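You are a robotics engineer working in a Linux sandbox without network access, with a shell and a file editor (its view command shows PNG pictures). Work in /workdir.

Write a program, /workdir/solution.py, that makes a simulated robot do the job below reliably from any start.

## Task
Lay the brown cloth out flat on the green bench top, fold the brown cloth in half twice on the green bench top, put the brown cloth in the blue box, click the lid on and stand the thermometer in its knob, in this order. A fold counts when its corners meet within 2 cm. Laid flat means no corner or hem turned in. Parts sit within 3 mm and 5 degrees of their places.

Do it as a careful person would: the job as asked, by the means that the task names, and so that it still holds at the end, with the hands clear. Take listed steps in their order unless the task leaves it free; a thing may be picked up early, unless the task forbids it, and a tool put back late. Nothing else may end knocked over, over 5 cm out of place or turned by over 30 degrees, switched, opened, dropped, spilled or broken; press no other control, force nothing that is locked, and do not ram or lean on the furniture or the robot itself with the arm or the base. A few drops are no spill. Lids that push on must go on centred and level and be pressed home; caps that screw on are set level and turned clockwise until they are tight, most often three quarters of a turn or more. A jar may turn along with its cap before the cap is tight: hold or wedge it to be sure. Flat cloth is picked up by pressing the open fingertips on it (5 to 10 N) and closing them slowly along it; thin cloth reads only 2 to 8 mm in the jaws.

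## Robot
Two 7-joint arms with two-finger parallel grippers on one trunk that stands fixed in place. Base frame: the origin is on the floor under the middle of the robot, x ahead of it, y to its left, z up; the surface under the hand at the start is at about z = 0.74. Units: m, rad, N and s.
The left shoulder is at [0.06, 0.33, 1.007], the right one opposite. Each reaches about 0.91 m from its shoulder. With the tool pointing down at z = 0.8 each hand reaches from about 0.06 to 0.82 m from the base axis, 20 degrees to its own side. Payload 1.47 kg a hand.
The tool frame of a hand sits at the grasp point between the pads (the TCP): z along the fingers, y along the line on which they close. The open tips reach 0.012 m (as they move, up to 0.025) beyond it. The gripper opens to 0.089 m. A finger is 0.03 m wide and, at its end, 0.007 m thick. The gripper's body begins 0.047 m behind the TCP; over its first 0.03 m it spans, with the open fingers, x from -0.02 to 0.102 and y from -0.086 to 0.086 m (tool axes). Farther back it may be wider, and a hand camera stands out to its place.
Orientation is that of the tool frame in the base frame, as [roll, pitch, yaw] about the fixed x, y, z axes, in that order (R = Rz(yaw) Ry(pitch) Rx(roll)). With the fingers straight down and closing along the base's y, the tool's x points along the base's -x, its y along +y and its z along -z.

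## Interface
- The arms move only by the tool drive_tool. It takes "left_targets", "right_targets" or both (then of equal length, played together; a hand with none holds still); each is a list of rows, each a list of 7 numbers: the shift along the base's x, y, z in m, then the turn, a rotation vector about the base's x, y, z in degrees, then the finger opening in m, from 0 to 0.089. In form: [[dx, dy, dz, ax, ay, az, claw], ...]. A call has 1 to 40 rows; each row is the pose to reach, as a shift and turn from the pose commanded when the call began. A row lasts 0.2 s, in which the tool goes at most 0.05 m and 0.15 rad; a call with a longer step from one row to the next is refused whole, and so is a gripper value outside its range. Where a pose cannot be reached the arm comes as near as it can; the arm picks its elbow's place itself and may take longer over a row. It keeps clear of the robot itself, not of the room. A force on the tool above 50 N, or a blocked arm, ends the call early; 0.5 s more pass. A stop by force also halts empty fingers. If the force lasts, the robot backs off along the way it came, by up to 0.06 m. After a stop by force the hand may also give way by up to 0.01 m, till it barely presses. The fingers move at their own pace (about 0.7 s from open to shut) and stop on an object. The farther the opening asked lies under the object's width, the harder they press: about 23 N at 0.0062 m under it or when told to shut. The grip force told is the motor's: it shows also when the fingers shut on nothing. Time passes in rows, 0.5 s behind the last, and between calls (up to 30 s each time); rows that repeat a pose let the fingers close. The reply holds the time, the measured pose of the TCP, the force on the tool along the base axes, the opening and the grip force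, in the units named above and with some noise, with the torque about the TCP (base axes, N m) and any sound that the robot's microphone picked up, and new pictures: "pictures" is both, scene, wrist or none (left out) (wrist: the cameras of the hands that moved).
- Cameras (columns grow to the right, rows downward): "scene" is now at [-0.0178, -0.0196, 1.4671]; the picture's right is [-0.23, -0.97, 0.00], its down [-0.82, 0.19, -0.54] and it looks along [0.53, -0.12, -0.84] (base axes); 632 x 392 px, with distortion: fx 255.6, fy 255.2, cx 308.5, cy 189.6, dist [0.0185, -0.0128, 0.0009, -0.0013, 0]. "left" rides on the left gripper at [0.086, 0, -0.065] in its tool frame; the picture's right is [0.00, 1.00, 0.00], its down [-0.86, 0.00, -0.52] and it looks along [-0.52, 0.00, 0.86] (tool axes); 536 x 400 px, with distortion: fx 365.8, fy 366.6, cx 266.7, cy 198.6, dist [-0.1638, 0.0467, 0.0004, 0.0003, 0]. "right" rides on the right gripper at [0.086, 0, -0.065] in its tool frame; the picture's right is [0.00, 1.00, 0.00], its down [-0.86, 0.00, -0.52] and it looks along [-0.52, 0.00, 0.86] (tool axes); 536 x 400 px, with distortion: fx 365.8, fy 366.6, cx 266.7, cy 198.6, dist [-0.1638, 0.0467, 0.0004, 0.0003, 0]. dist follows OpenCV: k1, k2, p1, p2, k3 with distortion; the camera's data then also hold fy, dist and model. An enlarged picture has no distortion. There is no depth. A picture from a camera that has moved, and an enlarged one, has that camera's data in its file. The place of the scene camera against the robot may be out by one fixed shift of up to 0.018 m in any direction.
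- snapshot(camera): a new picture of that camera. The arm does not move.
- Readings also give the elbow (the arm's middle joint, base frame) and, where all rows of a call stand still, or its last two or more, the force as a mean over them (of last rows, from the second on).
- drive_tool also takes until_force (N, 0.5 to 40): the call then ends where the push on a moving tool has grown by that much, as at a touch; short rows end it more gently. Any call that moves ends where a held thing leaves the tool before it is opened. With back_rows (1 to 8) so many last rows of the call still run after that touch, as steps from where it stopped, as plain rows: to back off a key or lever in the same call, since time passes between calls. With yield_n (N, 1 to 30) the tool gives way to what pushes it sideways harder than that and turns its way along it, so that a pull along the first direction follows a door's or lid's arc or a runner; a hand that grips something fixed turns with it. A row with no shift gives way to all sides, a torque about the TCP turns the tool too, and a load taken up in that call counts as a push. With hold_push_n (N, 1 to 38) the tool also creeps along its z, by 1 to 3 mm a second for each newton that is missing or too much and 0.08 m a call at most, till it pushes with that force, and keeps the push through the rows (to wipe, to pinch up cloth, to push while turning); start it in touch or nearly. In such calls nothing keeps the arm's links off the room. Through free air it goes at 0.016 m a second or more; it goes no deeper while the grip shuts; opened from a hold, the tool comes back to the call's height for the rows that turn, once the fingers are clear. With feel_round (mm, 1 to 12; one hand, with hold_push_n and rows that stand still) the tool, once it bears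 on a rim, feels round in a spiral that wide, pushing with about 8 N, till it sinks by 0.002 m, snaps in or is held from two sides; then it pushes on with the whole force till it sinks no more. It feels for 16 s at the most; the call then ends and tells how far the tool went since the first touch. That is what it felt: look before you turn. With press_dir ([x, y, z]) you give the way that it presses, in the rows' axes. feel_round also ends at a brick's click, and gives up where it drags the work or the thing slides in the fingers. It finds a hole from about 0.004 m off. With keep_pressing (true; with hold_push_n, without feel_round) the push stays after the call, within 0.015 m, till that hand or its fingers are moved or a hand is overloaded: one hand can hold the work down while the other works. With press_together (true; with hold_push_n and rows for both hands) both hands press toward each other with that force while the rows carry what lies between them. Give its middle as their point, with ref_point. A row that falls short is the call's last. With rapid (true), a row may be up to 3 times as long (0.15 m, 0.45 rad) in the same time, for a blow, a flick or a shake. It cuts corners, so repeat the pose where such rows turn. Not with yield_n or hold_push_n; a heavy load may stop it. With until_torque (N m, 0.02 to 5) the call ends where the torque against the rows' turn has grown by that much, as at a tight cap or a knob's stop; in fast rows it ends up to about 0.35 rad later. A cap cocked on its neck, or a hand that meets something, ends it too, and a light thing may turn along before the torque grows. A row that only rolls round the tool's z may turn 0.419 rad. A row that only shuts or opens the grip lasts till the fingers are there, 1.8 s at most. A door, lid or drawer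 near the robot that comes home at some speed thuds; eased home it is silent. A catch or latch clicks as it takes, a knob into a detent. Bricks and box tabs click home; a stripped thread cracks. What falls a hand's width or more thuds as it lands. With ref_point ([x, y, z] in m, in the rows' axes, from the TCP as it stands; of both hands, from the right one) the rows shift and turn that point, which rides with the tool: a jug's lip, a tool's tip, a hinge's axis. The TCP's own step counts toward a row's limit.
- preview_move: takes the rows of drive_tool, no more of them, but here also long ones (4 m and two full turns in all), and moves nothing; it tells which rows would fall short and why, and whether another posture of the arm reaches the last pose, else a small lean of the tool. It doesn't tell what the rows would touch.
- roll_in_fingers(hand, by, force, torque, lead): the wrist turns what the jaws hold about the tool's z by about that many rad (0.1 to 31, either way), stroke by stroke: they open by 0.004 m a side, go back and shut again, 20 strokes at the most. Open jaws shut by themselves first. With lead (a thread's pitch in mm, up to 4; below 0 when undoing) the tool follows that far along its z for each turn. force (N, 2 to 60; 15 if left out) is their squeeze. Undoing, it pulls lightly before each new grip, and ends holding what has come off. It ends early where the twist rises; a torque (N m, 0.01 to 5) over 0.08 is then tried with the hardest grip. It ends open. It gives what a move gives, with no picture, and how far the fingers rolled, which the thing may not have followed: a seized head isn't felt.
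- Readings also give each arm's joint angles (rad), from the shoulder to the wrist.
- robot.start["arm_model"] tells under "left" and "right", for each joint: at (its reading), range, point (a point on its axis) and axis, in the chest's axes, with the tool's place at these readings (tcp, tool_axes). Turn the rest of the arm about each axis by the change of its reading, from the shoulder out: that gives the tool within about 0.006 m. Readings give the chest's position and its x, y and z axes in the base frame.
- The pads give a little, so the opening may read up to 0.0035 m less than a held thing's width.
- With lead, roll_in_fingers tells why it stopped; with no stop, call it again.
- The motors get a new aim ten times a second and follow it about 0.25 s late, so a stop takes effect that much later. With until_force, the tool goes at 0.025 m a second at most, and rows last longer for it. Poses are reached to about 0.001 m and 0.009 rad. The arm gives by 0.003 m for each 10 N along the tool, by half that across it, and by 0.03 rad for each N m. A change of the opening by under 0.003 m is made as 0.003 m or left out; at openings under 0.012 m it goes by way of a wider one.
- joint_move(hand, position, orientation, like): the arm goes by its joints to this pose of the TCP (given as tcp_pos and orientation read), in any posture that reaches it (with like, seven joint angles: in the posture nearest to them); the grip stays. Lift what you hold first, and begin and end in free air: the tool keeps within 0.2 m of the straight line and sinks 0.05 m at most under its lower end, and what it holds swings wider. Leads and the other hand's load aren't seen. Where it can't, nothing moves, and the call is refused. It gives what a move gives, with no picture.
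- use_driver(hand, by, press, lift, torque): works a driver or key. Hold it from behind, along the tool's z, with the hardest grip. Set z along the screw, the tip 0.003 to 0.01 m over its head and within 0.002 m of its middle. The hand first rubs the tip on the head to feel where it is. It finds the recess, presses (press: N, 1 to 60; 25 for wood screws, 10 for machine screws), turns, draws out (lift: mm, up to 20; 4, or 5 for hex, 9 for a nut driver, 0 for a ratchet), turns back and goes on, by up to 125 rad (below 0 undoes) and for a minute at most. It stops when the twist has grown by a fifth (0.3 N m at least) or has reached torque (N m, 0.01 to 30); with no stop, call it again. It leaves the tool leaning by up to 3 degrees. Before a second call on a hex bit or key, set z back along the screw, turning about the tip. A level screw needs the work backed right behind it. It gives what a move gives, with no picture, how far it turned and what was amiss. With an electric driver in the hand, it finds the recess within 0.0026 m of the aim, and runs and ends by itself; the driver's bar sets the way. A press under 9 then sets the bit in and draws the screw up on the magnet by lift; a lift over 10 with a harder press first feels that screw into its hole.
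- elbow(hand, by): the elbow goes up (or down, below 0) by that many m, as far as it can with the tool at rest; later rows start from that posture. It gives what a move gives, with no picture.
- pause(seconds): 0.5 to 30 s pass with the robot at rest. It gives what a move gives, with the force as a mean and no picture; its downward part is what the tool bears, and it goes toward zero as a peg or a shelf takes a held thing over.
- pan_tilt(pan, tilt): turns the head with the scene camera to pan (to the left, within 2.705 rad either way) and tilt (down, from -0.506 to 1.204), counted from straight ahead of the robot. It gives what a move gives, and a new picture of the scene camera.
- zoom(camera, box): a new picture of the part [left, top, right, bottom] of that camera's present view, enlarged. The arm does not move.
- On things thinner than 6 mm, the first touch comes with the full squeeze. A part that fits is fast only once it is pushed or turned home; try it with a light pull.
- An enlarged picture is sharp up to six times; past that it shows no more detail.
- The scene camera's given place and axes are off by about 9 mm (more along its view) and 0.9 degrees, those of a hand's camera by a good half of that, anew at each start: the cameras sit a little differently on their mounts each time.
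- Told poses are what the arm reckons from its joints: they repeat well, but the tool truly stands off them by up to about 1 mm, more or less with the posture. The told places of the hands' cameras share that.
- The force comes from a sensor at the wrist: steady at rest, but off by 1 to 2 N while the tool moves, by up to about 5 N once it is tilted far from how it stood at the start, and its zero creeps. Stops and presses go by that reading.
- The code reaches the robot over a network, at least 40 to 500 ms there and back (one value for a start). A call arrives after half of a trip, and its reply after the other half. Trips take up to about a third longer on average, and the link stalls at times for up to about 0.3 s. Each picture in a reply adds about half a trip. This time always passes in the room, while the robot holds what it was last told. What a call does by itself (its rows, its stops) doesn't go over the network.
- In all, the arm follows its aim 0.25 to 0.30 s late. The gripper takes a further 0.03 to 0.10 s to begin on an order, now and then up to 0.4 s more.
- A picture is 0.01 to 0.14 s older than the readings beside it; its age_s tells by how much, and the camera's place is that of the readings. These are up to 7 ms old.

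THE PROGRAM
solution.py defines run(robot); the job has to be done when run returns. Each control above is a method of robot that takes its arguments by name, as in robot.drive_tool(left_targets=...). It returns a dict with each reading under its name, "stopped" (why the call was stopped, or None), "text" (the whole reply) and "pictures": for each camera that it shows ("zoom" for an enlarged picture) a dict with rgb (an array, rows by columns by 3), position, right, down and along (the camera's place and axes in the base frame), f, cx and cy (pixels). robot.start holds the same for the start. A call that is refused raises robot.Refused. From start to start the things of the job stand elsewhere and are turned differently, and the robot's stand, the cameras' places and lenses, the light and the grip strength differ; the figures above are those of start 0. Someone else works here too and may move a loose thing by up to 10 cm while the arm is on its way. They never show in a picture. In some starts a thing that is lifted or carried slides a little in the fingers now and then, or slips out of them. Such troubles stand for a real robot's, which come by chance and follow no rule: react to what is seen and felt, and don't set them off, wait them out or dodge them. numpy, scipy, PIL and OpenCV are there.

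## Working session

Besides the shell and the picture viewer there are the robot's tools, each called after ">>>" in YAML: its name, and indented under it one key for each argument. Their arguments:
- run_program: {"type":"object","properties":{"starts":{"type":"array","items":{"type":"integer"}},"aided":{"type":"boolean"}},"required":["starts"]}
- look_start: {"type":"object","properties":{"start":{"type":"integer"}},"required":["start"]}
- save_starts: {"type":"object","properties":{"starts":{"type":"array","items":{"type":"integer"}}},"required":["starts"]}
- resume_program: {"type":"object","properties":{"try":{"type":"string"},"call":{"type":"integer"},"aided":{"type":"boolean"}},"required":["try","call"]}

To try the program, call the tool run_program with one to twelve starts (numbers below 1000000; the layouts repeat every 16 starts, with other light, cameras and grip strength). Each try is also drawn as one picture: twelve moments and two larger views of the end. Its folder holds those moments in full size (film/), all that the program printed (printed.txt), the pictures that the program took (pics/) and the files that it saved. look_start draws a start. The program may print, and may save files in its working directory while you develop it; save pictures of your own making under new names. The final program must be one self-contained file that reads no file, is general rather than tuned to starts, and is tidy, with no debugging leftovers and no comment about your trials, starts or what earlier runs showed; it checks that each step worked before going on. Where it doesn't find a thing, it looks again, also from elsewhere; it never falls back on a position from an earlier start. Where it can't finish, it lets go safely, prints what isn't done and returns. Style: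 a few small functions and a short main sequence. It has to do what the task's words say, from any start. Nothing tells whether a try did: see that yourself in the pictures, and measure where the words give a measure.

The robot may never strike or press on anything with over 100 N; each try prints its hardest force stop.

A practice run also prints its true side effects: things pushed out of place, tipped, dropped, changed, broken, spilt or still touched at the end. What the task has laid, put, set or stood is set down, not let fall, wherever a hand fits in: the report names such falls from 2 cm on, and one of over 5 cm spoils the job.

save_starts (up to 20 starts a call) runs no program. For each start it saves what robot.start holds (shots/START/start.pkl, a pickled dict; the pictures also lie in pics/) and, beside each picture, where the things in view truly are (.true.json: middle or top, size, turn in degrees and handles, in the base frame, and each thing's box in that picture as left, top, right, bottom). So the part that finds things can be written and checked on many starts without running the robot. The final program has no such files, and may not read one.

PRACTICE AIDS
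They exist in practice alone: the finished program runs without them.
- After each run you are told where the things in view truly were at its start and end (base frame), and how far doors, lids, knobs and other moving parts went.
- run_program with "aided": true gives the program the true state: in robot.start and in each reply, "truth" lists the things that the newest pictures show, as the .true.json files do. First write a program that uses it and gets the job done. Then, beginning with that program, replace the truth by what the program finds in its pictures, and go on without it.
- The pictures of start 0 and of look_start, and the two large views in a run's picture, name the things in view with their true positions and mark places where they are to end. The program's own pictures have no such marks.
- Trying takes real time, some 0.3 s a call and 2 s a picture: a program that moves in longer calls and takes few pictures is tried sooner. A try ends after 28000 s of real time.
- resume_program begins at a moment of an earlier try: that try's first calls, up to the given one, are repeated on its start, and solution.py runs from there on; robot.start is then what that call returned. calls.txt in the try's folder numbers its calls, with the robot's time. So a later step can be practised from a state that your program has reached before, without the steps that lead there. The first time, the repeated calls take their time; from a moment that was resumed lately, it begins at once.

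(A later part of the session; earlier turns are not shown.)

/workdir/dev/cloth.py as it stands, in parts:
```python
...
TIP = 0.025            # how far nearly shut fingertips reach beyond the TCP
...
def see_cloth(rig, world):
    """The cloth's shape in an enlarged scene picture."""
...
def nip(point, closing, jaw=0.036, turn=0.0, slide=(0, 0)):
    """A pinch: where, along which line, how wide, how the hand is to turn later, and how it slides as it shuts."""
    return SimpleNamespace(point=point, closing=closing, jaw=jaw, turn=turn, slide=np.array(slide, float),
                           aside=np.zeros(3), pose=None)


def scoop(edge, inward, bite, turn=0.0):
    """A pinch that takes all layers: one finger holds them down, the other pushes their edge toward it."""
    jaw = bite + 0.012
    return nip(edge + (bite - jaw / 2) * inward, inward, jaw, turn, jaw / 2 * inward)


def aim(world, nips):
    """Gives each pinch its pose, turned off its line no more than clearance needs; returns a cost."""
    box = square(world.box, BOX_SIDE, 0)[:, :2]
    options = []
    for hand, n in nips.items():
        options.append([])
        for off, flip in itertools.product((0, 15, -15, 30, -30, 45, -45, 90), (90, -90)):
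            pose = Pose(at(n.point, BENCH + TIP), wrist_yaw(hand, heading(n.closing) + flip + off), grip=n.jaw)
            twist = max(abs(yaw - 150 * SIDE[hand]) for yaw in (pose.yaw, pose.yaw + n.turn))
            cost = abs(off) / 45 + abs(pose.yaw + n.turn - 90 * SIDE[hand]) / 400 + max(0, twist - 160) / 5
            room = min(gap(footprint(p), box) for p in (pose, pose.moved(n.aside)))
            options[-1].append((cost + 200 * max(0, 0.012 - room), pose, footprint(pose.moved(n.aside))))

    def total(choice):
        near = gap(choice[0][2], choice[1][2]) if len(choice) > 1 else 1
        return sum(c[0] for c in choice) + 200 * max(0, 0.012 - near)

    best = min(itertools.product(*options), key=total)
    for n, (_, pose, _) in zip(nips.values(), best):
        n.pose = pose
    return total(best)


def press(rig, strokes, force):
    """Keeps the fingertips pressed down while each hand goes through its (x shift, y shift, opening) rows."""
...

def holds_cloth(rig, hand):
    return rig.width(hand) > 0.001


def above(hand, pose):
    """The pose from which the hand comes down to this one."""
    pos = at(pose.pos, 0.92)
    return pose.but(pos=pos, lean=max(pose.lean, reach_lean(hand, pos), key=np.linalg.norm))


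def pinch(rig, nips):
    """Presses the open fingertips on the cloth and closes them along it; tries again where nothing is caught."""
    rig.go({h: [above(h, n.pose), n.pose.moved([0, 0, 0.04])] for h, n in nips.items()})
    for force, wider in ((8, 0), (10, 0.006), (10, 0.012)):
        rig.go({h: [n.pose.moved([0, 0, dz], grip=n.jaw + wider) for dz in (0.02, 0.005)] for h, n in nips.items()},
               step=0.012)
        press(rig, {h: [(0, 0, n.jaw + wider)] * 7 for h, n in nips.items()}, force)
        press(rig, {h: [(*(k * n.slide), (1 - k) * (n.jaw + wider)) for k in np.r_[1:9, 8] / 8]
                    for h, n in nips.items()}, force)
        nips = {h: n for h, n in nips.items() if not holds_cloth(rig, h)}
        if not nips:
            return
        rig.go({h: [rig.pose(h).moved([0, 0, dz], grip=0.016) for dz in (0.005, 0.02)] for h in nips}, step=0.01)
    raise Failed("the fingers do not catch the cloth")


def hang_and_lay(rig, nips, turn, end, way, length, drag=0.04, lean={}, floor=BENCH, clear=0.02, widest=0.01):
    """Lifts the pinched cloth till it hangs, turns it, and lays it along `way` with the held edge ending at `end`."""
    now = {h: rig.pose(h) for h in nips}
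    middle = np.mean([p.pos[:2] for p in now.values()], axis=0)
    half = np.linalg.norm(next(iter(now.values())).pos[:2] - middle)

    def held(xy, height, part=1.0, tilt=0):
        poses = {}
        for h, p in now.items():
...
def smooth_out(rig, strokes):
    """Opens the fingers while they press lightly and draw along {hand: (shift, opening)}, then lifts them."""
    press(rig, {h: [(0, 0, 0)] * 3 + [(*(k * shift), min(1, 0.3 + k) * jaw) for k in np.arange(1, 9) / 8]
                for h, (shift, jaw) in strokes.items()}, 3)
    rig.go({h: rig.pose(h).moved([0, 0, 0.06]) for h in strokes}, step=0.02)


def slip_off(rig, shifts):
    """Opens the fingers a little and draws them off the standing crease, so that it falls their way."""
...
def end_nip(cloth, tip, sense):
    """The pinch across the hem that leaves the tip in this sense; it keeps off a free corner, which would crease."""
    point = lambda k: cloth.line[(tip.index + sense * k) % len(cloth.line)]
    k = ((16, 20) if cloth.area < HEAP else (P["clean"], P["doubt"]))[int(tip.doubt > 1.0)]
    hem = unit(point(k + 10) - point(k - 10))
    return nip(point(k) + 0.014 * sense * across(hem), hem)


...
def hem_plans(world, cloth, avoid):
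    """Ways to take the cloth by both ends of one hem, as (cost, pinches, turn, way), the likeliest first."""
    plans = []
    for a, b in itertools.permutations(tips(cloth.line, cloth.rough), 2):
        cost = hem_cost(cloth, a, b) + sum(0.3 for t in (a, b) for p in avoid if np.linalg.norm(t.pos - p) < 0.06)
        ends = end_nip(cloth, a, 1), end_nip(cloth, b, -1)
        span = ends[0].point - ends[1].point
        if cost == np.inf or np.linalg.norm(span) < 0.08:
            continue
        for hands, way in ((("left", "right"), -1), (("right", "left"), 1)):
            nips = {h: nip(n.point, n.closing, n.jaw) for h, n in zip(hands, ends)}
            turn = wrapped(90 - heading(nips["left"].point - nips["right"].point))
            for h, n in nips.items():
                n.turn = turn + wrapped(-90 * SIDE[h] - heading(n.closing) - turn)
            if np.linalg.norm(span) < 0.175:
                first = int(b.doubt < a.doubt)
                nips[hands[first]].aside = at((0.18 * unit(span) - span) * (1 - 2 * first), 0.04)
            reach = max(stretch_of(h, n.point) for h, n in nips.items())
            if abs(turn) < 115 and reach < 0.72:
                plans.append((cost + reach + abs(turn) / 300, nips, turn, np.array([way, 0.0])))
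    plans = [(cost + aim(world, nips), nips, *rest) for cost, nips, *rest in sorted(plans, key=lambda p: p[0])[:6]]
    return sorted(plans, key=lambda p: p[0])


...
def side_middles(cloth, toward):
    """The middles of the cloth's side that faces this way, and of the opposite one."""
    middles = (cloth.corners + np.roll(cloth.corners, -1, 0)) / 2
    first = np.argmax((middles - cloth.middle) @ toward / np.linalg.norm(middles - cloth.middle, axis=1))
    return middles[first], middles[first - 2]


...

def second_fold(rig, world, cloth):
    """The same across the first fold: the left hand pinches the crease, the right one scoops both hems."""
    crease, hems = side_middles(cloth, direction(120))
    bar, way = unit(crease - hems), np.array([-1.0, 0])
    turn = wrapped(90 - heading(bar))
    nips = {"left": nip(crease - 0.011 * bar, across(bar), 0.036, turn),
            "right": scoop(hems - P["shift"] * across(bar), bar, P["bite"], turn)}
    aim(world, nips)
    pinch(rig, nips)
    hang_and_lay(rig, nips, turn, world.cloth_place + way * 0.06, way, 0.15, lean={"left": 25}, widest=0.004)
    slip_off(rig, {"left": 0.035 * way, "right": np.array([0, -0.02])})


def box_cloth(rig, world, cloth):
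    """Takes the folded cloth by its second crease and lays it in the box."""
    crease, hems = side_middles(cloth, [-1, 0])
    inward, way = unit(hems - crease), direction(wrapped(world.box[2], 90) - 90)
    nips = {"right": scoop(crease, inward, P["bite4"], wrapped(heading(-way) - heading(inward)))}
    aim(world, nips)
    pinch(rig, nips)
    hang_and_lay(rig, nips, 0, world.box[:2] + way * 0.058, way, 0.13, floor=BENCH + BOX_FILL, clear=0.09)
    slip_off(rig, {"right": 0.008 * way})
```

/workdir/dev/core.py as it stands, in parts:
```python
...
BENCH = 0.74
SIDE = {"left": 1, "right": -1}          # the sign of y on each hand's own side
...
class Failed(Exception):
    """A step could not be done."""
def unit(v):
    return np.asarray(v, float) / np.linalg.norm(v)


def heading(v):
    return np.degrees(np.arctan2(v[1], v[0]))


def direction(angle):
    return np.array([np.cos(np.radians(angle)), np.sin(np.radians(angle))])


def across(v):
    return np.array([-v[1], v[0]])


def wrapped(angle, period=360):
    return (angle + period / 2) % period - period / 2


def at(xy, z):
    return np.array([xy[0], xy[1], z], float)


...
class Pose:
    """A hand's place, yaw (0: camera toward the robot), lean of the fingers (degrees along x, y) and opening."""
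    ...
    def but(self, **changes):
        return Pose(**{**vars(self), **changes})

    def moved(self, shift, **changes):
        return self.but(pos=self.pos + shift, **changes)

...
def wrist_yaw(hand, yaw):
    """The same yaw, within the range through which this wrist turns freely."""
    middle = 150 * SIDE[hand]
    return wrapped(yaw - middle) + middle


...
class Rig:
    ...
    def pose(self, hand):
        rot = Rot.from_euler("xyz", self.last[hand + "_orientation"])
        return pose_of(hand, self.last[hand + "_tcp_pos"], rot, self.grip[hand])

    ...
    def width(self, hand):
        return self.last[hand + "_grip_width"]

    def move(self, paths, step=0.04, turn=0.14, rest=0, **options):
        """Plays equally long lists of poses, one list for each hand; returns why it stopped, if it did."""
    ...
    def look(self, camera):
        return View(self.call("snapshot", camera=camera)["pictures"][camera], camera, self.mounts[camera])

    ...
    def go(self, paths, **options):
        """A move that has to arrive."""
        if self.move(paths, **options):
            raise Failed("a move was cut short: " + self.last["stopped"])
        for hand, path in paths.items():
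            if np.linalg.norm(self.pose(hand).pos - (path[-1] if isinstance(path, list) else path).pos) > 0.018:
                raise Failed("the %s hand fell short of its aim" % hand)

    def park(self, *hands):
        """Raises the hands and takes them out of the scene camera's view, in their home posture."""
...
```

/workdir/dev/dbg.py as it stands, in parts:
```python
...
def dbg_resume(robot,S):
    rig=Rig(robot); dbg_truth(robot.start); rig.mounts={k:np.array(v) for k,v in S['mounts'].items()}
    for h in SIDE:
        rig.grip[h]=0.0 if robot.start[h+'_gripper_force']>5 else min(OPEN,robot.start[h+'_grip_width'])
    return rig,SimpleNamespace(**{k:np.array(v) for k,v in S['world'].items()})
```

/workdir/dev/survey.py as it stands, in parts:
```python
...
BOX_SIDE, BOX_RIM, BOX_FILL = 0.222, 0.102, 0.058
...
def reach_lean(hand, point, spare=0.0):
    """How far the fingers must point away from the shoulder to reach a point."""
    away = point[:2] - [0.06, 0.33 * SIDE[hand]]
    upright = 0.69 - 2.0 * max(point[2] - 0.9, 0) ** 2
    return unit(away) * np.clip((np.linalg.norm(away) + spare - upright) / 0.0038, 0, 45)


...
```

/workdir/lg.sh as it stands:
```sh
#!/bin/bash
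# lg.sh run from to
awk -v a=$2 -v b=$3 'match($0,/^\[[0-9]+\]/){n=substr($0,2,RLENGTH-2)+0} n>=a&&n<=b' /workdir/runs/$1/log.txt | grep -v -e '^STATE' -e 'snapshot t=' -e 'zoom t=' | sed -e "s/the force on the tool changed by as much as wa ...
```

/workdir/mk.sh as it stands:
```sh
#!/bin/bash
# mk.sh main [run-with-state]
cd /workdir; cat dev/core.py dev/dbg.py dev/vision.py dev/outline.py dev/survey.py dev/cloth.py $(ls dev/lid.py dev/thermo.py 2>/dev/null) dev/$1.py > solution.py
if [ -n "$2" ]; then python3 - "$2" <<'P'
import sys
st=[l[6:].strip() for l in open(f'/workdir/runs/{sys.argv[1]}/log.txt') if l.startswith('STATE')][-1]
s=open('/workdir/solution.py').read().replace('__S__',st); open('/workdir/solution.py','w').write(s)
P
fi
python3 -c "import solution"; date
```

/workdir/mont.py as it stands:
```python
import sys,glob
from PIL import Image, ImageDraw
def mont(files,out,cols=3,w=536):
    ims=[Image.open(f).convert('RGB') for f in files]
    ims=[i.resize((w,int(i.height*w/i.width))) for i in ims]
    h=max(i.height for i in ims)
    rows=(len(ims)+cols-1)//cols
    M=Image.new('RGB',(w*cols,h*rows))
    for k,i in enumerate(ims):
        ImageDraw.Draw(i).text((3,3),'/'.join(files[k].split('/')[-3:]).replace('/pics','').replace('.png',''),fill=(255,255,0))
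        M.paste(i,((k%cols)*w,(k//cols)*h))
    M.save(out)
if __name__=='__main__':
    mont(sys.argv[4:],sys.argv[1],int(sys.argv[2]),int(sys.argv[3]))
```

View /workdir/pics/a.png

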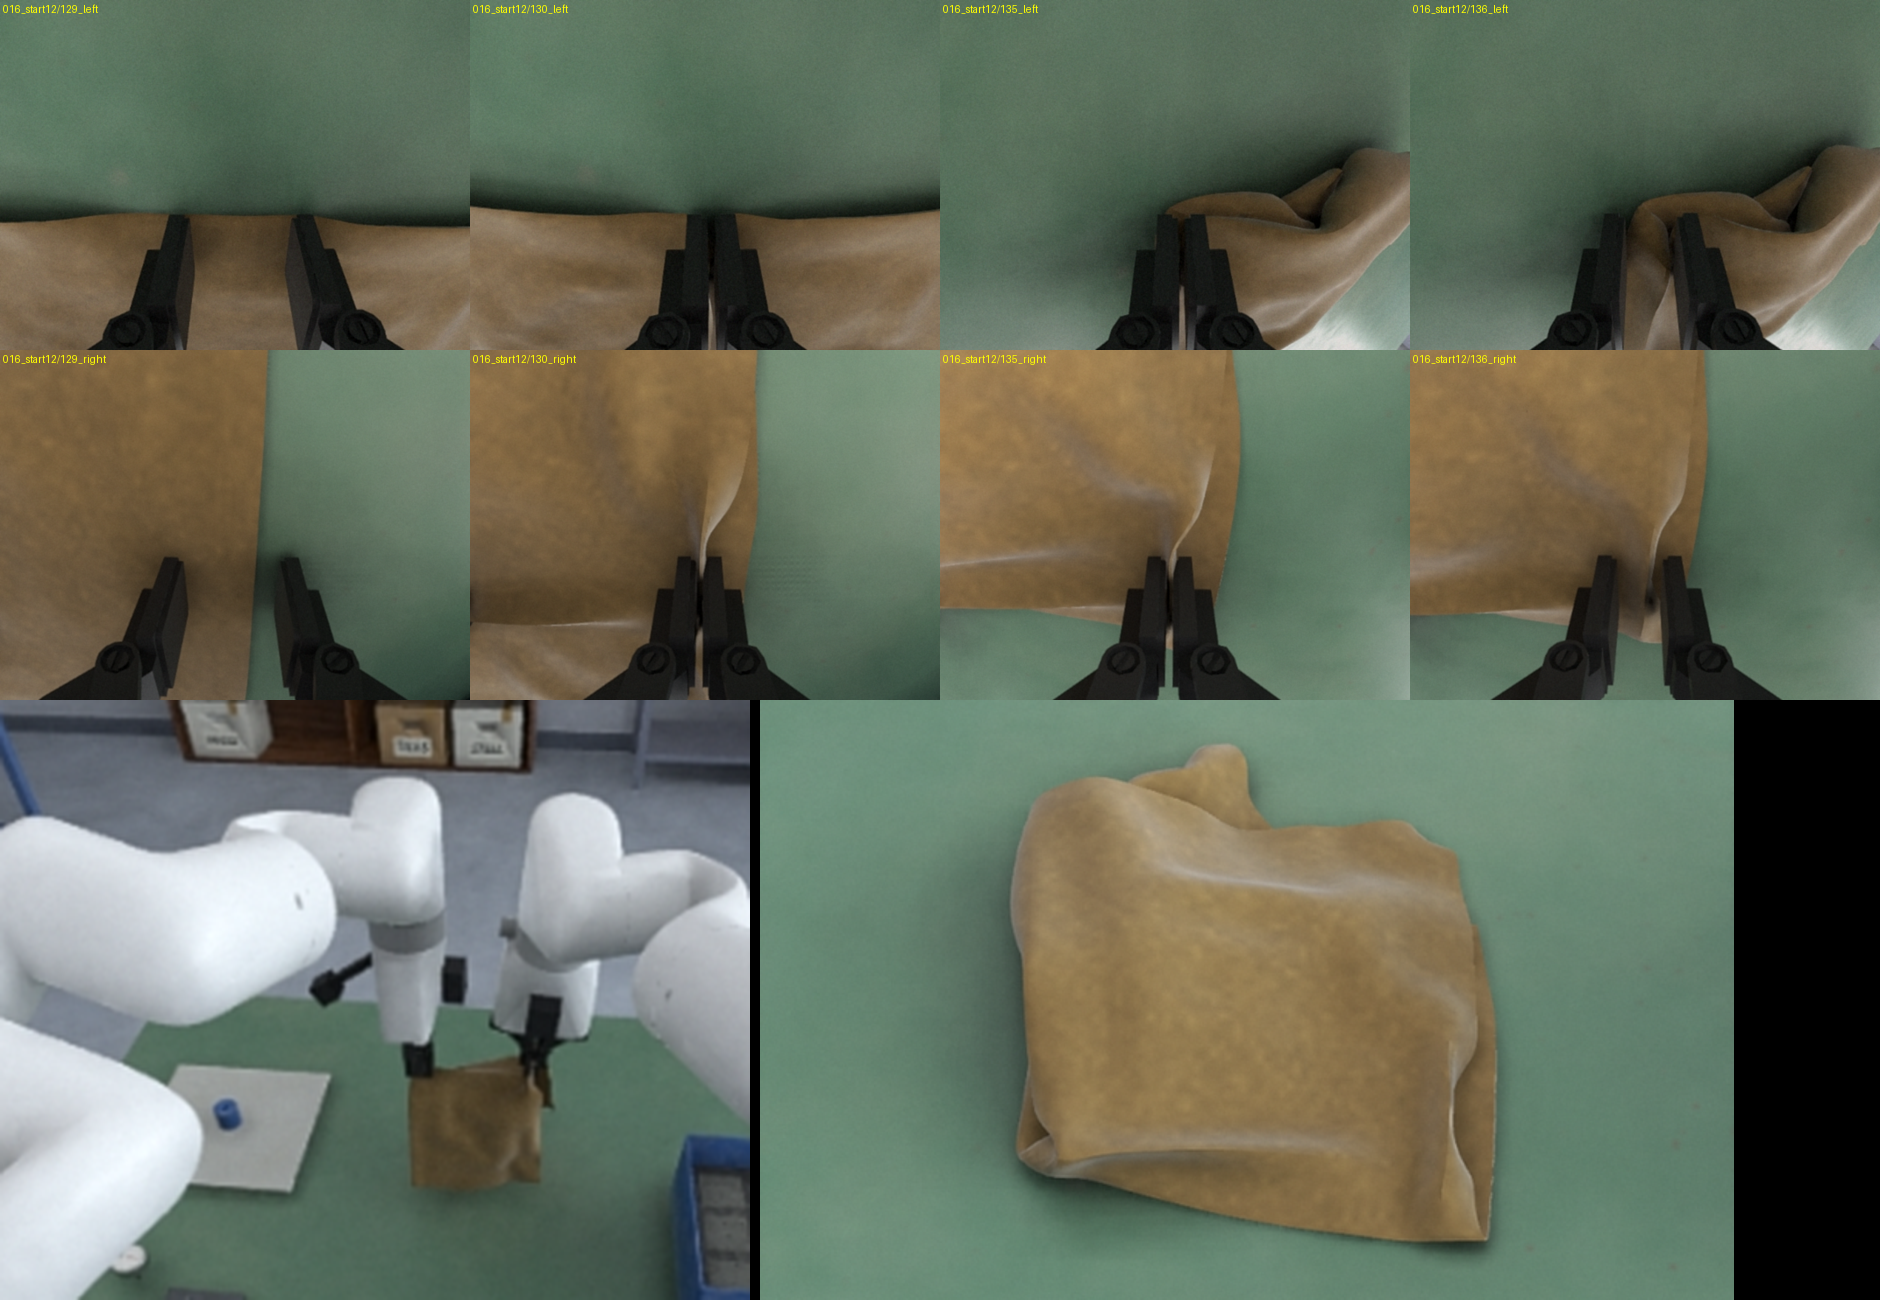

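```bash
cd /workdir && cat dev/e5.py dev/e6.py dev/e7.py; for r in 012 013 014; do echo == $r; grep -h -v "^STATE\|snapshot\|zoom t" runs/${r}_start4/log.txt | grep "press\|TRUE\|TEST\|pinch" | sed 's/np.float64//g; s/array//g; s/, /,/g' | cut -c1-190 | head -50; done
```

```text
P={}
S=__S__
def run(robot):
    rig,world=dbg_resume(robot,S)
    trials=[(0.036,7,7),(0.036,7,14),(0.036,10,7),(0.036,5,7),(0.025,7,7),(0.05,7,7),(0.025,10,10),(0.05,10,10)]
    first=True
    for k,(jaw,push,n) in enumerate(trials):
        x=0.64-0.03*k
        poses={'left':Pose([x,0.155,BENCH+TIP],90,grip=jaw),'right':Pose([x,-0.122,BENCH+TIP],-90,grip=jaw)}
        if first: rig.go({h:[p.but(pos=at(p.pos,0.93)),p.moved([0,0,0.04])] for h,p in poses.items()}); first=False
        rig.go({h:[p.moved([0,0,0.02]),p.moved([0,0,0.004])] for h,p in poses.items()},step=0.02)
        T=lambda ks:{h+'_targets':[[0,0,0,0,0,0,jaw*q] for q in ks] for h in poses}
        dbg('TRIAL',jaw,push,n)
        rig.call('drive_tool',hold_push_n=push,**T([1]*6))
        rig.call('drive_tool',hold_push_n=push,pictures='wrist',**T(list(np.linspace(1,0,n+1)[1:])+[0]))
        rig.grip.update(left=0,right=0)
        rig.call('drive_tool',hold_push_n=push,pictures='wrist',**T(list(np.linspace(0.3,1.05,6))))
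        rig.grip.update(left=jaw,right=jaw)
        rig.go({h:rig.pose(h).moved([0,0,0.02]) for h in poses})
    rig.park()
    view,line=see_cloth(rig,world)
    print('real',_time.time()-_T0)

P={}
S=__S__
def run(robot):
    global JAW
    rig,world=dbg_resume(robot,S)
    world.box=np.array([0.465,-0.332,3.0])
    JAW=0.036
    poses={'left':Pose([0.595,0.008,BENCH+TIP],180,grip=JAW),'right':Pose([0.477,0.006,BENCH+TIP],0,grip=JAW)}
    pinch(rig,poses,layers=2)
    way=np.array([0,-1.0])
    end=hang_and_lay(rig,np.array([0.53,-0.04]),way,0.15,lean=25)
    slip_off(rig,end,way)
    rig.park()
    view,line=see_cloth(rig,world)
    c=np.array(TRUTH['brown cloth']['corners'])[:,:2]; m=c.mean(0)
    e=c[np.argsort(c[:,1])[:2]].mean(0)
    p=Pose(at(e+[0,0.017],BENCH+TIP),-90,grip=JAW)
    pinch(rig,{'right':p},layers=2)
    p=p.but(grip=0)
    b=world.box[:2]; z=BENCH+BOX_FILL+TIP
    rig.go({'right':[p.moved([0,0,0.19]),p.but(pos=at(b+[0,0.085],z+0.22))]},step=0.02,rest=2,pictures='both')
    rig.go({'right':[p.but(pos=at(b+[0,0.07],z+0.14)),p.but(pos=at(b+[0,-0.035],z+0.025)),p.but(pos=at(b+[0,-0.06],z+0.006))]},step=0.015,pictures='both')
    unpinch(rig,['right'],JAW)
    rig.park()
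    v=rig.look('scene'); rig.zoom(v,solid('box',world.box,0.02)); dbg_cloth()
    print('real',_time.time()-_T0)

P={}
S=__S__
def trial(rig,hand,pose,force,shift=(0,0),n=8):
    h=hand; jaw=pose.grip
    dbg('TRIAL',h,pose.pos,pose.yaw,pose.lean,jaw,force,shift)
    rig.go({h:[pose.moved([0,0,0.08]),pose.moved([0,0,0.03])]})
    rig.go({h:pose.moved([0,0,0.005])},step=0.012)
    rig.call('drive_tool',hold_push_n=force,**{h+'_targets':[[0,0,0,0,0,0,jaw]]*7})
    rows=[[shift[0]*k,shift[1]*k,0,0,0,0,jaw*(1-k)] for k in list(np.linspace(0,1,n+1)[1:])+[1]]
    rig.call('drive_tool',hold_push_n=force,pictures='wrist',**{h+'_targets':rows})
    rig.grip[h]=0
    p=rig.pose(h)
    rig.go({h:p.moved([0,0,0.04])},step=0.015,rest=2,pictures='wrist')
    rig.go({h:p.moved([0,0,0.003])},step=0.015)
    rows=[[-shift[0]*k,-shift[1]*k,0,0,0,0,jaw*k] for k in [0,0]+list(np.linspace(0.3,1,6))]
    rig.call('drive_tool',hold_push_n=4,**{h+'_targets':rows}); rig.grip[h]=jaw
    rig.go({h:rig.pose(h).moved([0,0,0.06])},pictures='wrist')
def run(robot):
    rig,world=dbg_resume(robot,S)
    z=BENCH+TIP
    rig.go({'left':Pose([0.58,0.0,0.9],180)})
    for y,jaw,f in ((0.01,0.045,10),(-0.06,0.036,18),(0.075,0.06,9),(-0.115,0.036,10)):
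        trial(rig,'left',Pose([0.59,y,z],180,grip=jaw),f)
    rig.park()
    view,line=see_cloth(rig,world)
    print('real',_time.time()-_T0)
== 012
[2] go<pinch  t=162.8 | l [0.5945,0.0083,0.8047] y180 l[0,0] F[-0.4,-0.5,-0.4] w0.0356 | r [0.4772,0.0057,0.8053] y-0 l[0,0] F[-0.2,-0.4,-0.1] w0.036
[3] go<pinch  t=164.3 | l [0.5953,0.0078,0.77] y180 l[0,0] F[-0.6,-0.4,-0.2] w0.0356 | r [0.4772,0.0056,0.7701] y0 l[0,0] F[-0.3,-0.3,0.1] w0.036
[4] press<pinch  t=166.2 | l [0.5964,0.0069,0.767] y180 l[0,0] F[-1.5,0.6,6.9] w0.0356 | r [0.4782,0.0066,0.7659] y0 l[0,0] F[-1.2,-0.7,6.7] w0.036
[5] press<pinch  t=175.0 | l [0.5968,0.0064,0.7673] y180 l[0,0] F[-1.7,-0.2,7.5] w0.0048 | r [0.4796,0.0066,0.7663] y0 l[0,0] F[-0.8,-0.8,7.6] w0.004
   TRUE cloth  [[0.61,0.12,0.746],[0.609,0.087,0.742],[0.581,0.116,0.741],[0.563,0.14,0.752]] 0.27 0.769
[17] go<pinch  t=199.4 | r [0.5341,-0.0234,0.8053] y-90 l[0,0] F[-0.4,-0.4,-0.3] w0.0356
[18] go<pinch  t=200.8 | r [0.5343,-0.0234,0.7698] y-90 l[0,0] F[-0.2,-0.4,0.8] w0.0356
[19] press<pinch  t=202.7 | r [0.5346,-0.0228,0.7674] y-90 l[0,0] F[-1.7,-1.0,7.1] w0.036
[20] press<pinch  t=211.3 | r [0.5351,-0.0224,0.7678] y-90 l[0,0] F[-1.1,-1.0,6.6] w0.0064
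[23] unpinch  t=225.5 | r [0.4657,-0.3922,0.8251] y-90 l[0,0] F[-0.3,-0.6,4.5] w0.0356
[24] go<unpinch  t=226.8 | r [0.4653,-0.3927,0.8739] y-90 l[0,0] F[-0.2,-0.5,-0.1] w0.0356
   TRUE cloth  [[0.552,-0.279,0.801],[0.535,-0.259,0.808],[0.505,-0.223,0.808],[0.499,-0.242,0.817]] 0.26 0.827
== 013
   TRUE cloth  [[0.644,0.168,0.751],[0.634,-0.133,0.741],[0.608,-0.135,0.741],[0.632,0.15,0.745]] 0.47 0.758
== 014
   TRUE cloth  [[0.656,0.137,0.75],[0.646,-0.144,0.741],[0.621,-0.152,0.741],[0.638,0.146,0.75]] 0.48 0.762
```

```bash
cd /workdir && ./lg.sh 012_start4 4 12 200; for r in 013 014; do echo == $r; grep -v "^STATE\|snapshot\|zoom t" runs/${r}_start4/log.txt | sed 's/np.float64//g; s/array//g; s/, /,/g' | awk '/TRIAL/{print; n=0; next} {n++; if(n==4||n==5) print}' | cut -c1-170; done; ls runs/013_start4/pics runs/014_start4/pics | grep png | tr '\n' ' '
```

```text
[4] press<pinch  t=166.2 | l [0.5964,0.0069,0.767] y180 l[0,0] F[-1.5,0.6,6.9] w0.0356 | r [0.4782,0.0066,0.7659] y0 l[0,0] F[-1.2,-0.7,6.7] w0.036
[5] press<pinch  t=175.0 | l [0.5968,0.0064,0.7673] y180 l[0,0] F[-1.7,-0.2,7.5] w0.0048 | r [0.4796,0.0066,0.7663] y0 l[0,0] F[-0.8,-0.8,7.6] w0.004
[6] go<hang_and_lay  t=179.0 | l [0.5866,0.1513,0.9294] y180 l[0,0] F[-0.8,-0.6,-0.7] w0.0023 | r [0.4687,0.1494,0.9302] y0 l[-1,0] F[-0.3,-0.5,-0.4] w0.004
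[7] hang_and_lay  t=180.2 | l [0.5888,0.1505,0.9304] y180 l[0,0] F[-2.2,-0.3,-0.1] w0.0023 | r [0.4688,0.1496,0.9309] y0 l[0,0] F[1.3,-0.6,-0.2] w0.004 stopped in row 3 (right hand): FORCE
half 0.05800220829269536
[9] go<hang_and_lay  t=184.1 | l [0.588,-0.0381,0.7695] y181 l[0,25] F[-0.8,0.0,-0.8] w0.0023 | r [0.4712,-0.0399,0.7706] y1 l[0,25] F[-0.3,-0.2,0.4] w0.004
[10] go<slip_off  t=185.5 | l [0.5883,-0.0408,0.7713] y180 l[0,25] F[-0.5,0.2,-0.2] w0.0164 | r [0.472,-0.0402,0.7705] y0 l[0,25] F[-0.4,-0.4,-0.2] w0.016
[11] go<slip_off  t=186.9 | l [0.5883,-0.0507,0.7722] y180 l[0,25] F[-0.4,0.0,-0.4] w0.0164 | r [0.4721,-0.0638,0.7734] y-0 l[0,25] F[-0.6,-0.6,-0.2] w0.016 left hand SHORT: row 2 (row 2: the arm woul
[12] park  t=188.4 | l [0.5862,-0.0496,0.842] y181 l[0,25] F[-0.7,0.0,0.2] w0.0164 q[0.6,1.3,1.0,0.4,-1.3,1.9,0.9] | r [0.4717,-0.0637,0.8417] y-0 l[0,25] F[-0.3,-0.3,-0.2] w0.016 q[-0.6,0.3,1.1,2.3,0
== 013
TRIAL left [0.588 0.11  0.765] 180 [0. 0.] 0.06 15 (0,0)
[6] trial  t=173.9 | l [0.5933,0.1099,0.7675] y181 l[1,0] F[-0.8,1.2,14.8] w0.0085
[7] go<trial  t=175.7 | l [0.5879,0.1097,0.7963] y180 l[0,0] F[-0.6,-0.7,-0.4] w0.0032
TRIAL right [ 0.607 -0.11   0.765] -90 [-2.  0.] 0.046 7 (-0.023,0)
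[15] trial  t=193.3 | r [0.5867,-0.1093,0.7666] y-90 l[-2,0] F[1.2,-0.4,6.2] w0.0068
[16] go<trial  t=195.0 | r [0.5835,-0.1099,0.8016] y-90 l[-2,0] F[-0.5,-0.4,-0.2] w0.0064
TRIAL right [ 0.607 -0.04   0.765] -90 [0. 0.] 0.046 14 (-0.023,0)
[23] trial  t=207.5 | r [0.5898,-0.0377,0.7662] y-90 l[1,1] F[2.8,-0.6,15.6] w0.0036
[24] go<trial  t=209.2 | r [0.5828,-0.0392,0.7926] y-90 l[0,0] F[-0.7,-0.6,-0.4] w0.0036
TRIAL right [0.607 0.03  0.765] -90 [-5.  0.] 0.046 7 (-0.023,0)
[31] trial  t=221.3 | r [0.586,0.0305,0.7664] y-90 l[-5,0] F[1.1,-0.3,6.1] w0.0052
[32] go<trial  t=223.1 | r [0.5832,0.0302,0.8017] y-90 l[-5,0] F[-0.3,-0.6,-0.3] w0.0048
== 014
TRIAL left [0.59  0.01  0.765] 180 [0. 0.] 0.045 10 (0,0)
[6] trial  t=168.0 | l [0.5923,0.0077,0.7675] y180 l[1,-1] F[-0.5,-0.3,9.6] w0.0104
[7] go<trial  t=169.8 | l [0.5896,0.0105,0.7991] y180 l[0,0] F[-0.6,-0.1,-0.5] w0.0104
TRIAL left [ 0.59  -0.06   0.765] 180 [0. 0.] 0.036 18 (0,0)
[14] trial  t=186.9 | l [0.5946,-0.0632,0.7674] y180 l[2,-1] F[-1.6,0.6,18.7] w0.004
[15] go<trial  t=188.7 | l [0.5895,-0.0595,0.7906] y180 l[0,0] F[-0.9,-0.3,-0.2] w0.0023
TRIAL left [0.59  0.075 0.765] 180 [0. 0.] 0.06 9 (0,0)
[22] trial  t=201.5 | l [0.5939,0.0742,0.7672] y180 l[0,0] F[-0.8,0.0,8.9] w0.0096
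[23] go<trial  t=203.3 | l [0.5904,0.0752,0.8003] y180 l[0,0] F[-0.6,-0.1,-0.7] w0.0092
TRIAL left [ 0.59  -0.115  0.765] 180 [0. 0.] 0.036 10 (0,0)
[30] trial  t=219.3 | l [0.5915,-0.1187,0.7672] y180 l[0,0] F[-1.3,-0.6,10.4] w0.0023
[31] go<trial  t=221.0 | l [0.5896,-0.1149,0.7973] y180 l[0,0] F[-0.4,-0.1,-0.6] w0.0023
083_left.png 084_left.png 086_left.png 089_left.png 094_right.png 095_right.png 096_right.png 100_right.png 103_right.png 104_right.png 106_right.png 109_right.png 112_right.png 114_right.png 115_right.png 118_right.png 121_scene.png 122_zoom.png 084_left.png 085_left.png 089_left.png 093_left.png 095_left.png 098_left.png 103_left.png 104_left.png 108_left.png 112_left.png 113_left.png 117_left.png 119_scene.png 120_zoom.png 
```

```bash
cd /workdir && a=runs/013_start4/pics; b=runs/014_start4/pics; python3 mont.py pics/a.png 4 470 $a/084_left.png $a/095_right.png $a/104_right.png $a/114_right.png $b/085_left.png $b/095_left.png $b/104_left.png $b/113_left.png $a/089_left.png $a/100_right.png $a/109_right.png $a/118_right.png
```

```text
(no output)
```

View /workdir/pics/a.png

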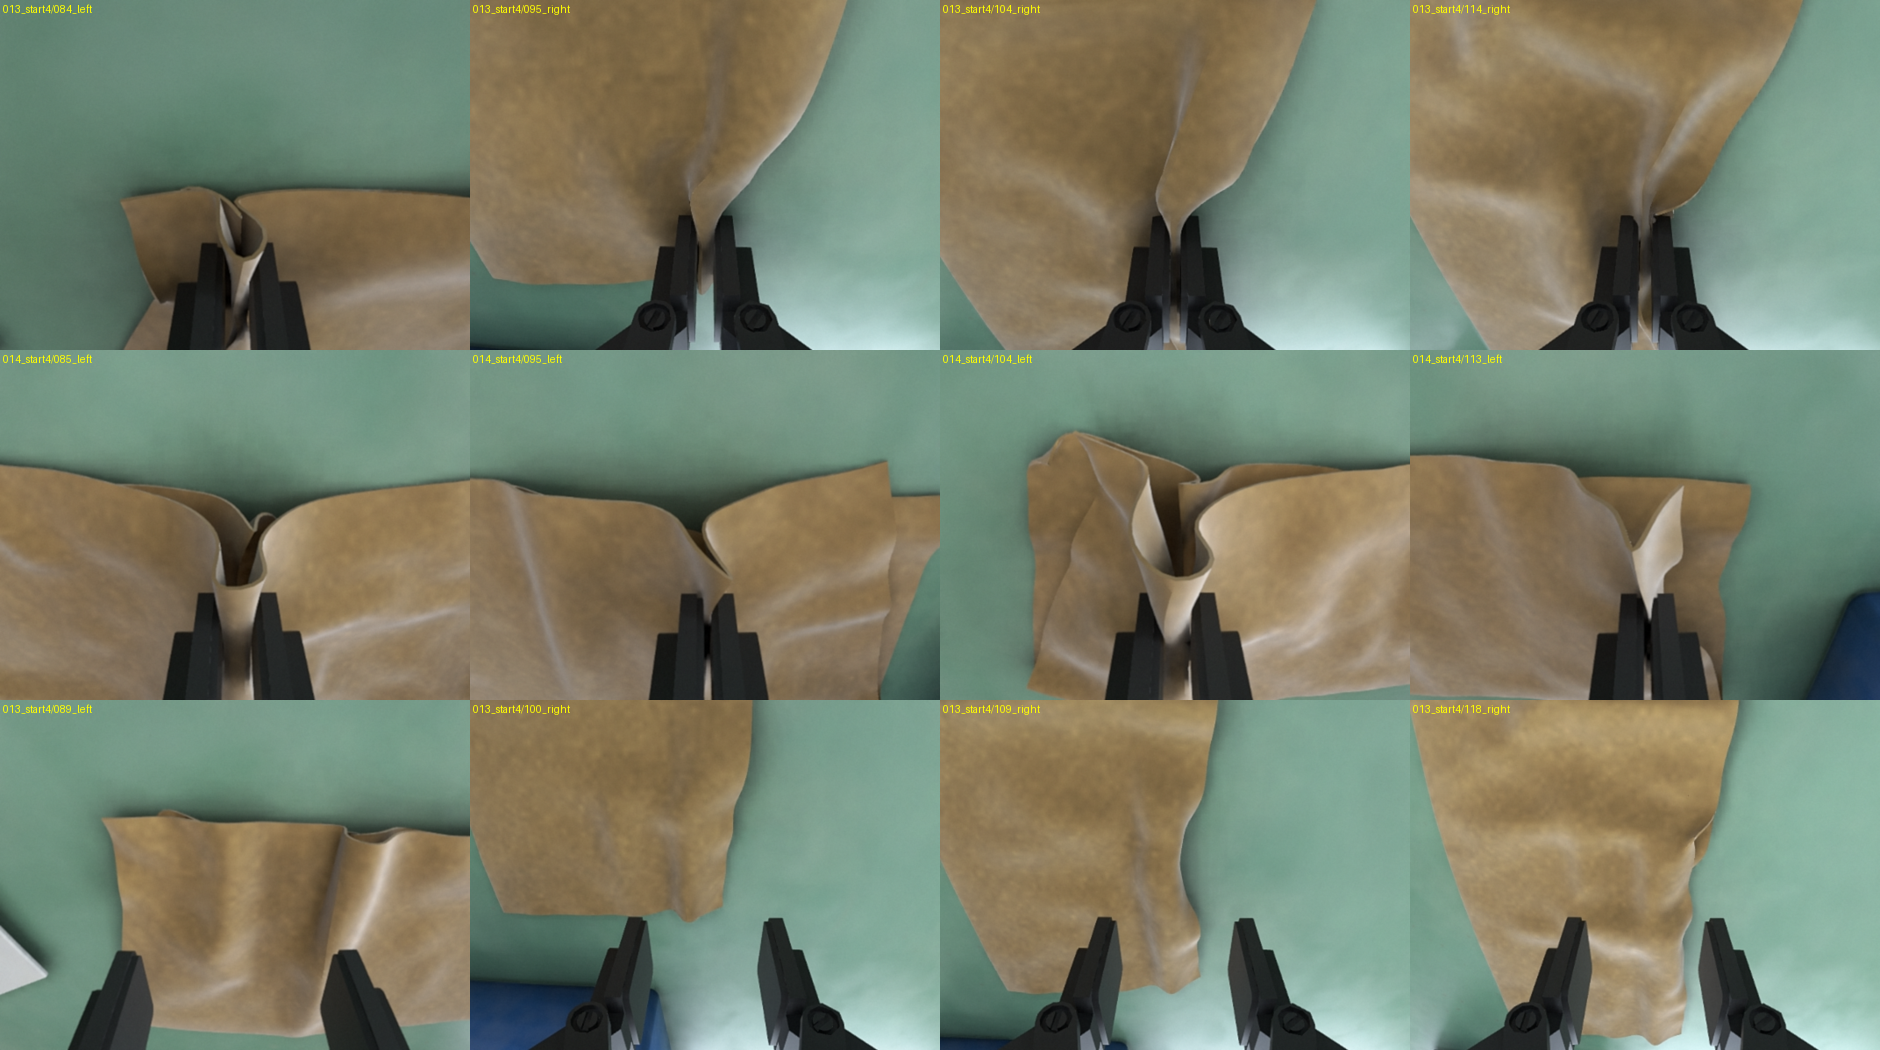

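```bash
cd /workdir && python3 - <<'E'
s=open('dev/cloth.py').read()
a=s.index('def holds_cloth'); b=s.index('def hang_and_lay')
s=s[:a]+'''def holds_cloth(rig, hand):
    return rig.width(hand) > 0.0013


def above(hand, pose):
    """The pose from which the hand comes down to this one."""
    pos = at(pose.pos, 0.92)
    return pose.but(pos=pos, lean=max(pose.lean, reach_lean(hand, pos), key=np.linalg.norm))


def hover(rig, nips):
    rig.go({h: [above(h, n.pose), n.pose.moved([0, 0, 0.04])] for h, n in nips.items()})


def pinch(rig, nips, lift=0.02):
    """Presses the open fingertips on the cloth, closes them along it and lifts; tries again where nothing stays."""
    for force, wider in ((8, 0), (10, 0.008), (10, 0.016)):
        rig.go({h: [n.pose.moved([0, 0, dz], grip=n.jaw + wider) for dz in (0.025, 0.005)] for h, n in nips.items()},
               step=0.012)
        press(rig, {h: [(0, 0, n.jaw + wider)] * 7 for h, n in nips.items()}, force)
        count = 14 if any(n.slide.any() for n in nips.values()) else 7
        press(rig, {h: [(*(k * n.slide), (1 - k) * (n.jaw + wider)) for k in np.r_[1:count + 1, count] / count]
                    for h, n in nips.items()}, force)
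        rig.move({h: rig.pose(h).moved([0, 0, lift]) for h in nips}, step=0.012, rest=1,
                 pictures="wrist" if P.get("pics") else "none",  #DBG
                 )
        nips = {h: n for h, n in nips.items() if not holds_cloth(rig, h)}
        if not nips:
            return
    raise Failed("the fingers do not catch the cloth")


'''+s[b:]
s=s.replace('''    return nip(point(k) + 0.014 * sense * across(hem), hem)
''','''    return nip(point(k) + 0.014 * sense * across(hem), hem, 0.04, slide=0.02 * hem)
''')
s=s.replace("nips = {h: nip(n.point, n.closing, n.jaw) for h, n in zip(hands, ends)}","nips = {h: SimpleNamespace(**vars(n)) for h, n in zip(hands, ends)}")
s=s.replace('''    for hand, n in nips.items():
        if n.aside.any():
            pinch(rig, {hand: n})
            rig.go({hand: [n.pose.moved(n.aside * k, grip=0.0) for k in ([0, 0, 0.5], 1)]}, step=0.02)
    pinch(rig, {h: n for h, n in nips.items() if not n.aside.any()})
''','''    for group in [{h: n} for h, n in nips.items() if n.aside.any()] + [{h: n for h, n in nips.items() if not n.aside.any()}]:
        hover(rig, group)
        pinch(rig, group)
        for hand, n in group.items():
            if n.aside.any():
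                rig.go({hand: rig.pose(hand).moved(n.aside)}, step=0.02)
''')
s=s.replace("at((0.18 * unit(span) - span) * (1 - 2 * first), 0.04)","at((0.2 * unit(span) - span) * (1 - 2 * first), 0.02)")
s=s.replace('''    aim(world, nips)
    pinch(rig, nips)
    hang_and_lay(rig, nips, turn, world.cloth_place + way * 0.065''','''    aim(world, nips)
    hover(rig, nips)
    pinch(rig, nips)
    hang_and_lay(rig, nips, turn, world.cloth_place + way * 0.065''')
a=s.index('def second_fold')
s=s[:a]+'''def second_fold(rig, world, cloth):
    """The same across the first fold: pinching the crease rucks both layers up, then the ruck is pinched at the hems."""
    crease, hems = side_middles(cloth, direction(120))
    bar, way = unit(crease - hems), np.array([-1.0, 0])
    turn = wrapped(90 - heading(bar))
    nips = {"left": nip(crease - 0.013 * bar, across(bar), P["jaw1"], turn),
            "right": nip(hems + 0.017 * bar, across(bar), P["jaw2"], turn)}
    for hand, n in nips.items():
        n.pose = Pose(at(n.point, BENCH + TIP), wrist_yaw(hand, heading(bar) + 90 + 90 * SIDE[hand]), grip=n.jaw)
        n.pose.yaw = wrist_yaw(hand, n.pose.yaw)
    hover(rig, nips)
    if P.get("pics"): rig.look("right")  #DBG
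    pinch(rig, {"left": nips["left"]}, P["lift1"])
    if P.get("pics"): rig.look("right"); rig.look("scene")  #DBG
    pinch(rig, {"right": nips["right"]})
    hang_and_lay(rig, nips, turn, world.cloth_place + way * 0.06, way, 0.15, lean={"left": 25, "right": 25}, widest=0.004)
    slip_off(rig, {h: 0.035 * way for h in SIDE})


def box_cloth(rig, world, cloth):
    """Takes the folded cloth by its second crease and lays it in the box."""
    crease, hems = side_middles(cloth, [-1, 0])
    inward, way = unit(hems - crease), direction(wrapped(world.box[2], 90) - 90)
    nips = {"right": scoop(crease, inward, P["bite4"], wrapped(heading(-way) - heading(inward)))}
    aim(world, nips)
    hover(rig, nips)
    pinch(rig, nips)
    hang_and_lay(rig, nips, 0, world.box[:2] + way * 0.05, way, 0.12, 0.02, floor=BENCH + BOX_FILL, clear=0.09)
    smooth_out(rig, {"right": (0.015 * way, 0.035)})
'''
open('dev/cloth.py','w').write(s)
E
cat > dev/e10.py <<'E'


P=dict(jaw1=0.042,jaw2=0.036,lift1=0.012,bite4=0.04,pics=True,clean=19,doubt=13,drag=0.10)
def run(robot):
    rig,world=dbg_resume(robot,__S__)
    cloth=see_cloth(rig,world)
    for step in (second_fold,box_cloth):
        step(rig,world,cloth); rig.park()
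        cloth=see_cloth(rig,world)
        c=np.array(TRUTH['brown cloth']['own_corners'])
        if max(np.linalg.norm(a-b) for a in c for b in c)>0.035: break
    print('real',_time.time()-_T0)
E
./mk.sh e10 015_start12; sed -n '92,100p' runs/016_start12/calls.txt
```

```text
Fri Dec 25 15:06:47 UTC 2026
92 248.0 s drive_tool
93 249.9 s drive_tool
94 252.5 s drive_tool
95 256.4 s drive_tool
96 258.1 s joint_move
97 258.3 s snapshot
98 258.6 s zoom
99 265.7 s drive_tool
100 267.3 s drive_tool
```

>>> resume_program:
  try: "016_start12"
  call: 96
  aided: true

```text
start 12: the program ran to its end; ended at 315 s after 25 calls; force stops 0; side effects: none; picture: runs/018_start12/film.png
truly, at the start (base frame, m): brown cloth middle [0.55, 0.034, 0.756], its own corners [[0.599, 0.068, 0.741], [0.645, 0.004, 0.741], [0.436, -0.078, 0.743], [0.498, 0.145, 0.742]], 32% lying open; green bench top top [0.7, 0.05, 0.74], turned -90.0 degrees; blue box top [0.57, -0.275, 0.798], turned -90.0 degrees; thermometer middle [0.478, 0.463, 0.76], turned 168.0 degrees; white lid middle [0.755, 0.235, 0.76], turned -170.0 degrees; thermometer stand middle [0.43, 0.375, 0.758], turned -90.0 degrees; blue box middle [0.57, -0.275, 0.791], turned -90.0 degrees
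truly, at the end (base frame, m): brown cloth middle [0.592, 0.116, 0.751], its own corners [[0.712, 0.109, 0.741], [0.656, 0.011, 0.741], [0.652, 0.007, 0.741], [0.597, 0.176, 0.741]], 32% lying open; green bench top top [0.7, 0.05, 0.74], turned -90.0 degrees; blue box top [0.57, -0.275, 0.798], turned -90.0 degrees; thermometer middle [0.478, 0.463, 0.76], turned 168.0 degrees; white lid middle [0.736, 0.435, 0.76], turned -180.0 degrees; thermometer stand middle [0.43, 0.375, 0.758], turned -90.0 degrees; blue box middle [0.57, -0.275, 0.791], turned -90.0 degrees
real 237.9251742362976
```

```bash
cd /workdir; ./lg.sh 018_start12 0 60 260; ls runs/018_start12/pics | grep png | tr '\n' ' '
```

```text
   TRUE cloth  [[0.743,0.089,0.741],[0.738,0.084,0.741],[0.459,-0.08,0.748],[0.465,-0.074,0.741]] 0.51 0.752
   SEEN sides [0.1619 0.3327 0.1599 0.3292] blunt [0.0045 0.0027 0.008  0.0027] ragged 0.0057 area 0.520
[4] go<hover<second_fold  t=265.7 | l [0.5281,0.1296,0.8049] y300 l[0,0] F[0.0,0.0,0.0] w0.0417 | r [0.5944,0.0155,0.8047] y-239 l[0,0] F[0.3,-0.7,-0.9] w0.0355
[6] go<pinch<second_fold  t=267.5 | l [0.5282,0.1281,0.7696] y300 l[0,0] F[0.2,0.3,0.0] w0.0417
[7] press<pinch<second_fold  t=269.7 | l [0.5301,0.1277,0.7662] y301 l[0,0] F[-0.1,0.4,6.7] w0.0417
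[8] press<pinch<second_fold  t=272.5 | l [0.5311,0.1275,0.7668] y301 l[1,0] F[-0.5,0.7,7.8] w0.002
[9] pinch<second_fold  t=273.9 | l [0.5284,0.1285,0.774] y301 l[0,0] F[0.3,0.2,-0.1] w0.002
[12] go<pinch<second_fold  t=276.3 | r [0.5942,0.0158,0.7697] y-240 l[0,0] F[0.3,-0.2,0.0] w0.0355
[13] press<pinch<second_fold  t=278.4 | r [0.5961,0.0171,0.7664] y-239 l[0,0] F[-0.6,-1.1,8.0] w0.0359
[14] press<pinch<second_fold  t=286.9 | r [0.596,0.0176,0.7665] y-239 l[1,0] F[-1.1,-1.1,7.9] w0.0039
[15] pinch<second_fold  t=288.3 | r [0.5945,0.0163,0.7808] y-240 l[0,0] F[0.8,-0.4,-0.5] w0.0023
[16] go<hang_and_lay<second_fold  t=292.6 | l [0.6861,0.1503,0.9348] y270 l[0,0] F[0.1,0.4,-0.2] w0.002 | r [0.6863,0.0202,0.9357] y-270 l[7,4] F[0.0,-0.6,0.2] w0.0023
[17] hang_and_lay<second_fold  t=293.6 | l [0.6865,0.1539,0.9359] y270 l[0,0] F[0.3,-1.6,-0.2] w0.002 | r [0.6855,0.017,0.9345] y-270 l[7,4] F[0.1,1.1,-0.2] w0.0023
half 0.06645540519199343
[19] go<hang_and_lay<second_fold  t=297.5 | l [0.4963,0.1525,0.7699] y270 l[25,0] F[-0.4,-0.1,0.3] w0.002 | r [0.4969,0.0181,0.771] y-270 l[25,0] F[-0.2,-0.6,0.5] w0.0023
[20] go<slip_off<second_fold  t=299.3 | l [0.4964,0.1524,0.7699] y270 l[25,0] F[-0.1,0.2,0.5] w0.0179 | r [0.4972,0.0182,0.7711] y-270 l[25,0] F[-0.1,-1.1,0.6] w0.0183
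[21] go<slip_off<second_fold  t=301.8 | l [0.4613,0.1526,0.8303] y270 l[25,0] F[0.1,0.2,0.0] w0.0179 | r [0.4616,0.0172,0.8307] y-270 l[25,0] F[-0.3,-0.6,0.1] w0.0183
[22] park  t=308.4 | l [0.3503,0.4402,1.0997] y90 l[0,0] F[0.1,0.5,-0.5] w0.0885 q[2.2,0.6,-2.8,2.2,0.2,1.6,-2.2] | r [0.35,-0.4392,1.1004] y-90 l[0,0] F[-0.1,-0.4,-0.4] w0.0889 q[1.6,-1.4,-0.7,2.0,-0.9,2.3,-0.8]
[23] reset_posture<park joint_move t=312.2 | l [0.3498,0.44,1.1006] y90 l[0,0] F[0.4,0.0,-0.2] w0.0885 q[0.6,-0.7,-0.6,2.1,-0.4,1.6,-1.5]
[24] reset_posture<park joint_move t=314.2 | r [0.3499,-0.4395,1.0999] y-90 l[0,0] F[-0.1,-0.4,-0.2] w0.0889 q[0.6,-0.7,-0.6,2.2,-0.4,1.6,-1.5]
   TRUE cloth  [[0.712,0.109,0.741],[0.656,0.011,0.741],[0.652,0.007,0.741],[0.597,0.176,0.741]] 0.32 0.782
   SEEN sides [0.2203 0.2049 0.1737 0.2027] blunt [0.0026 0.0588 0.0034 0.0418] ragged 0.0467 area 0.337
128_scene.png 129_zoom.png 131_right.png 133_left.png 134_left.png 136_left.png 137_right.png 138_scene.png 140_right.png 141_right.png 142_right.png 146_scene.png 147_left.png 147_right.png 148_left.png 148_right.png 154_scene.png 155_zoom.png 
```

```bash
cd /workdir && cat > crop.py <<'E'
import sys
from PIL import Image
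f=sys.argv[1]; b=[int(v) for v in sys.argv[2:6]]; Image.open(f).crop(b).resize((536,400),Image.LANCZOS).save(sys.argv[6])
E
p=runs/018_start12/pics; python3 crop.py $p/146_scene.png 220 100 354 200 /tmp/s1.png; python3 crop.py $p/138_scene.png 200 90 361 210 /tmp/s0.png; python3 mont.py pics/a.png 4 470 $p/131_right.png $p/136_left.png $p/137_right.png /tmp/s0.png $p/140_right.png $p/141_right.png $p/142_right.png /tmp/s1.png $p/147_left.png $p/147_right.png $p/148_right.png $p/155_zoom.png
```

```text
(no output)
```

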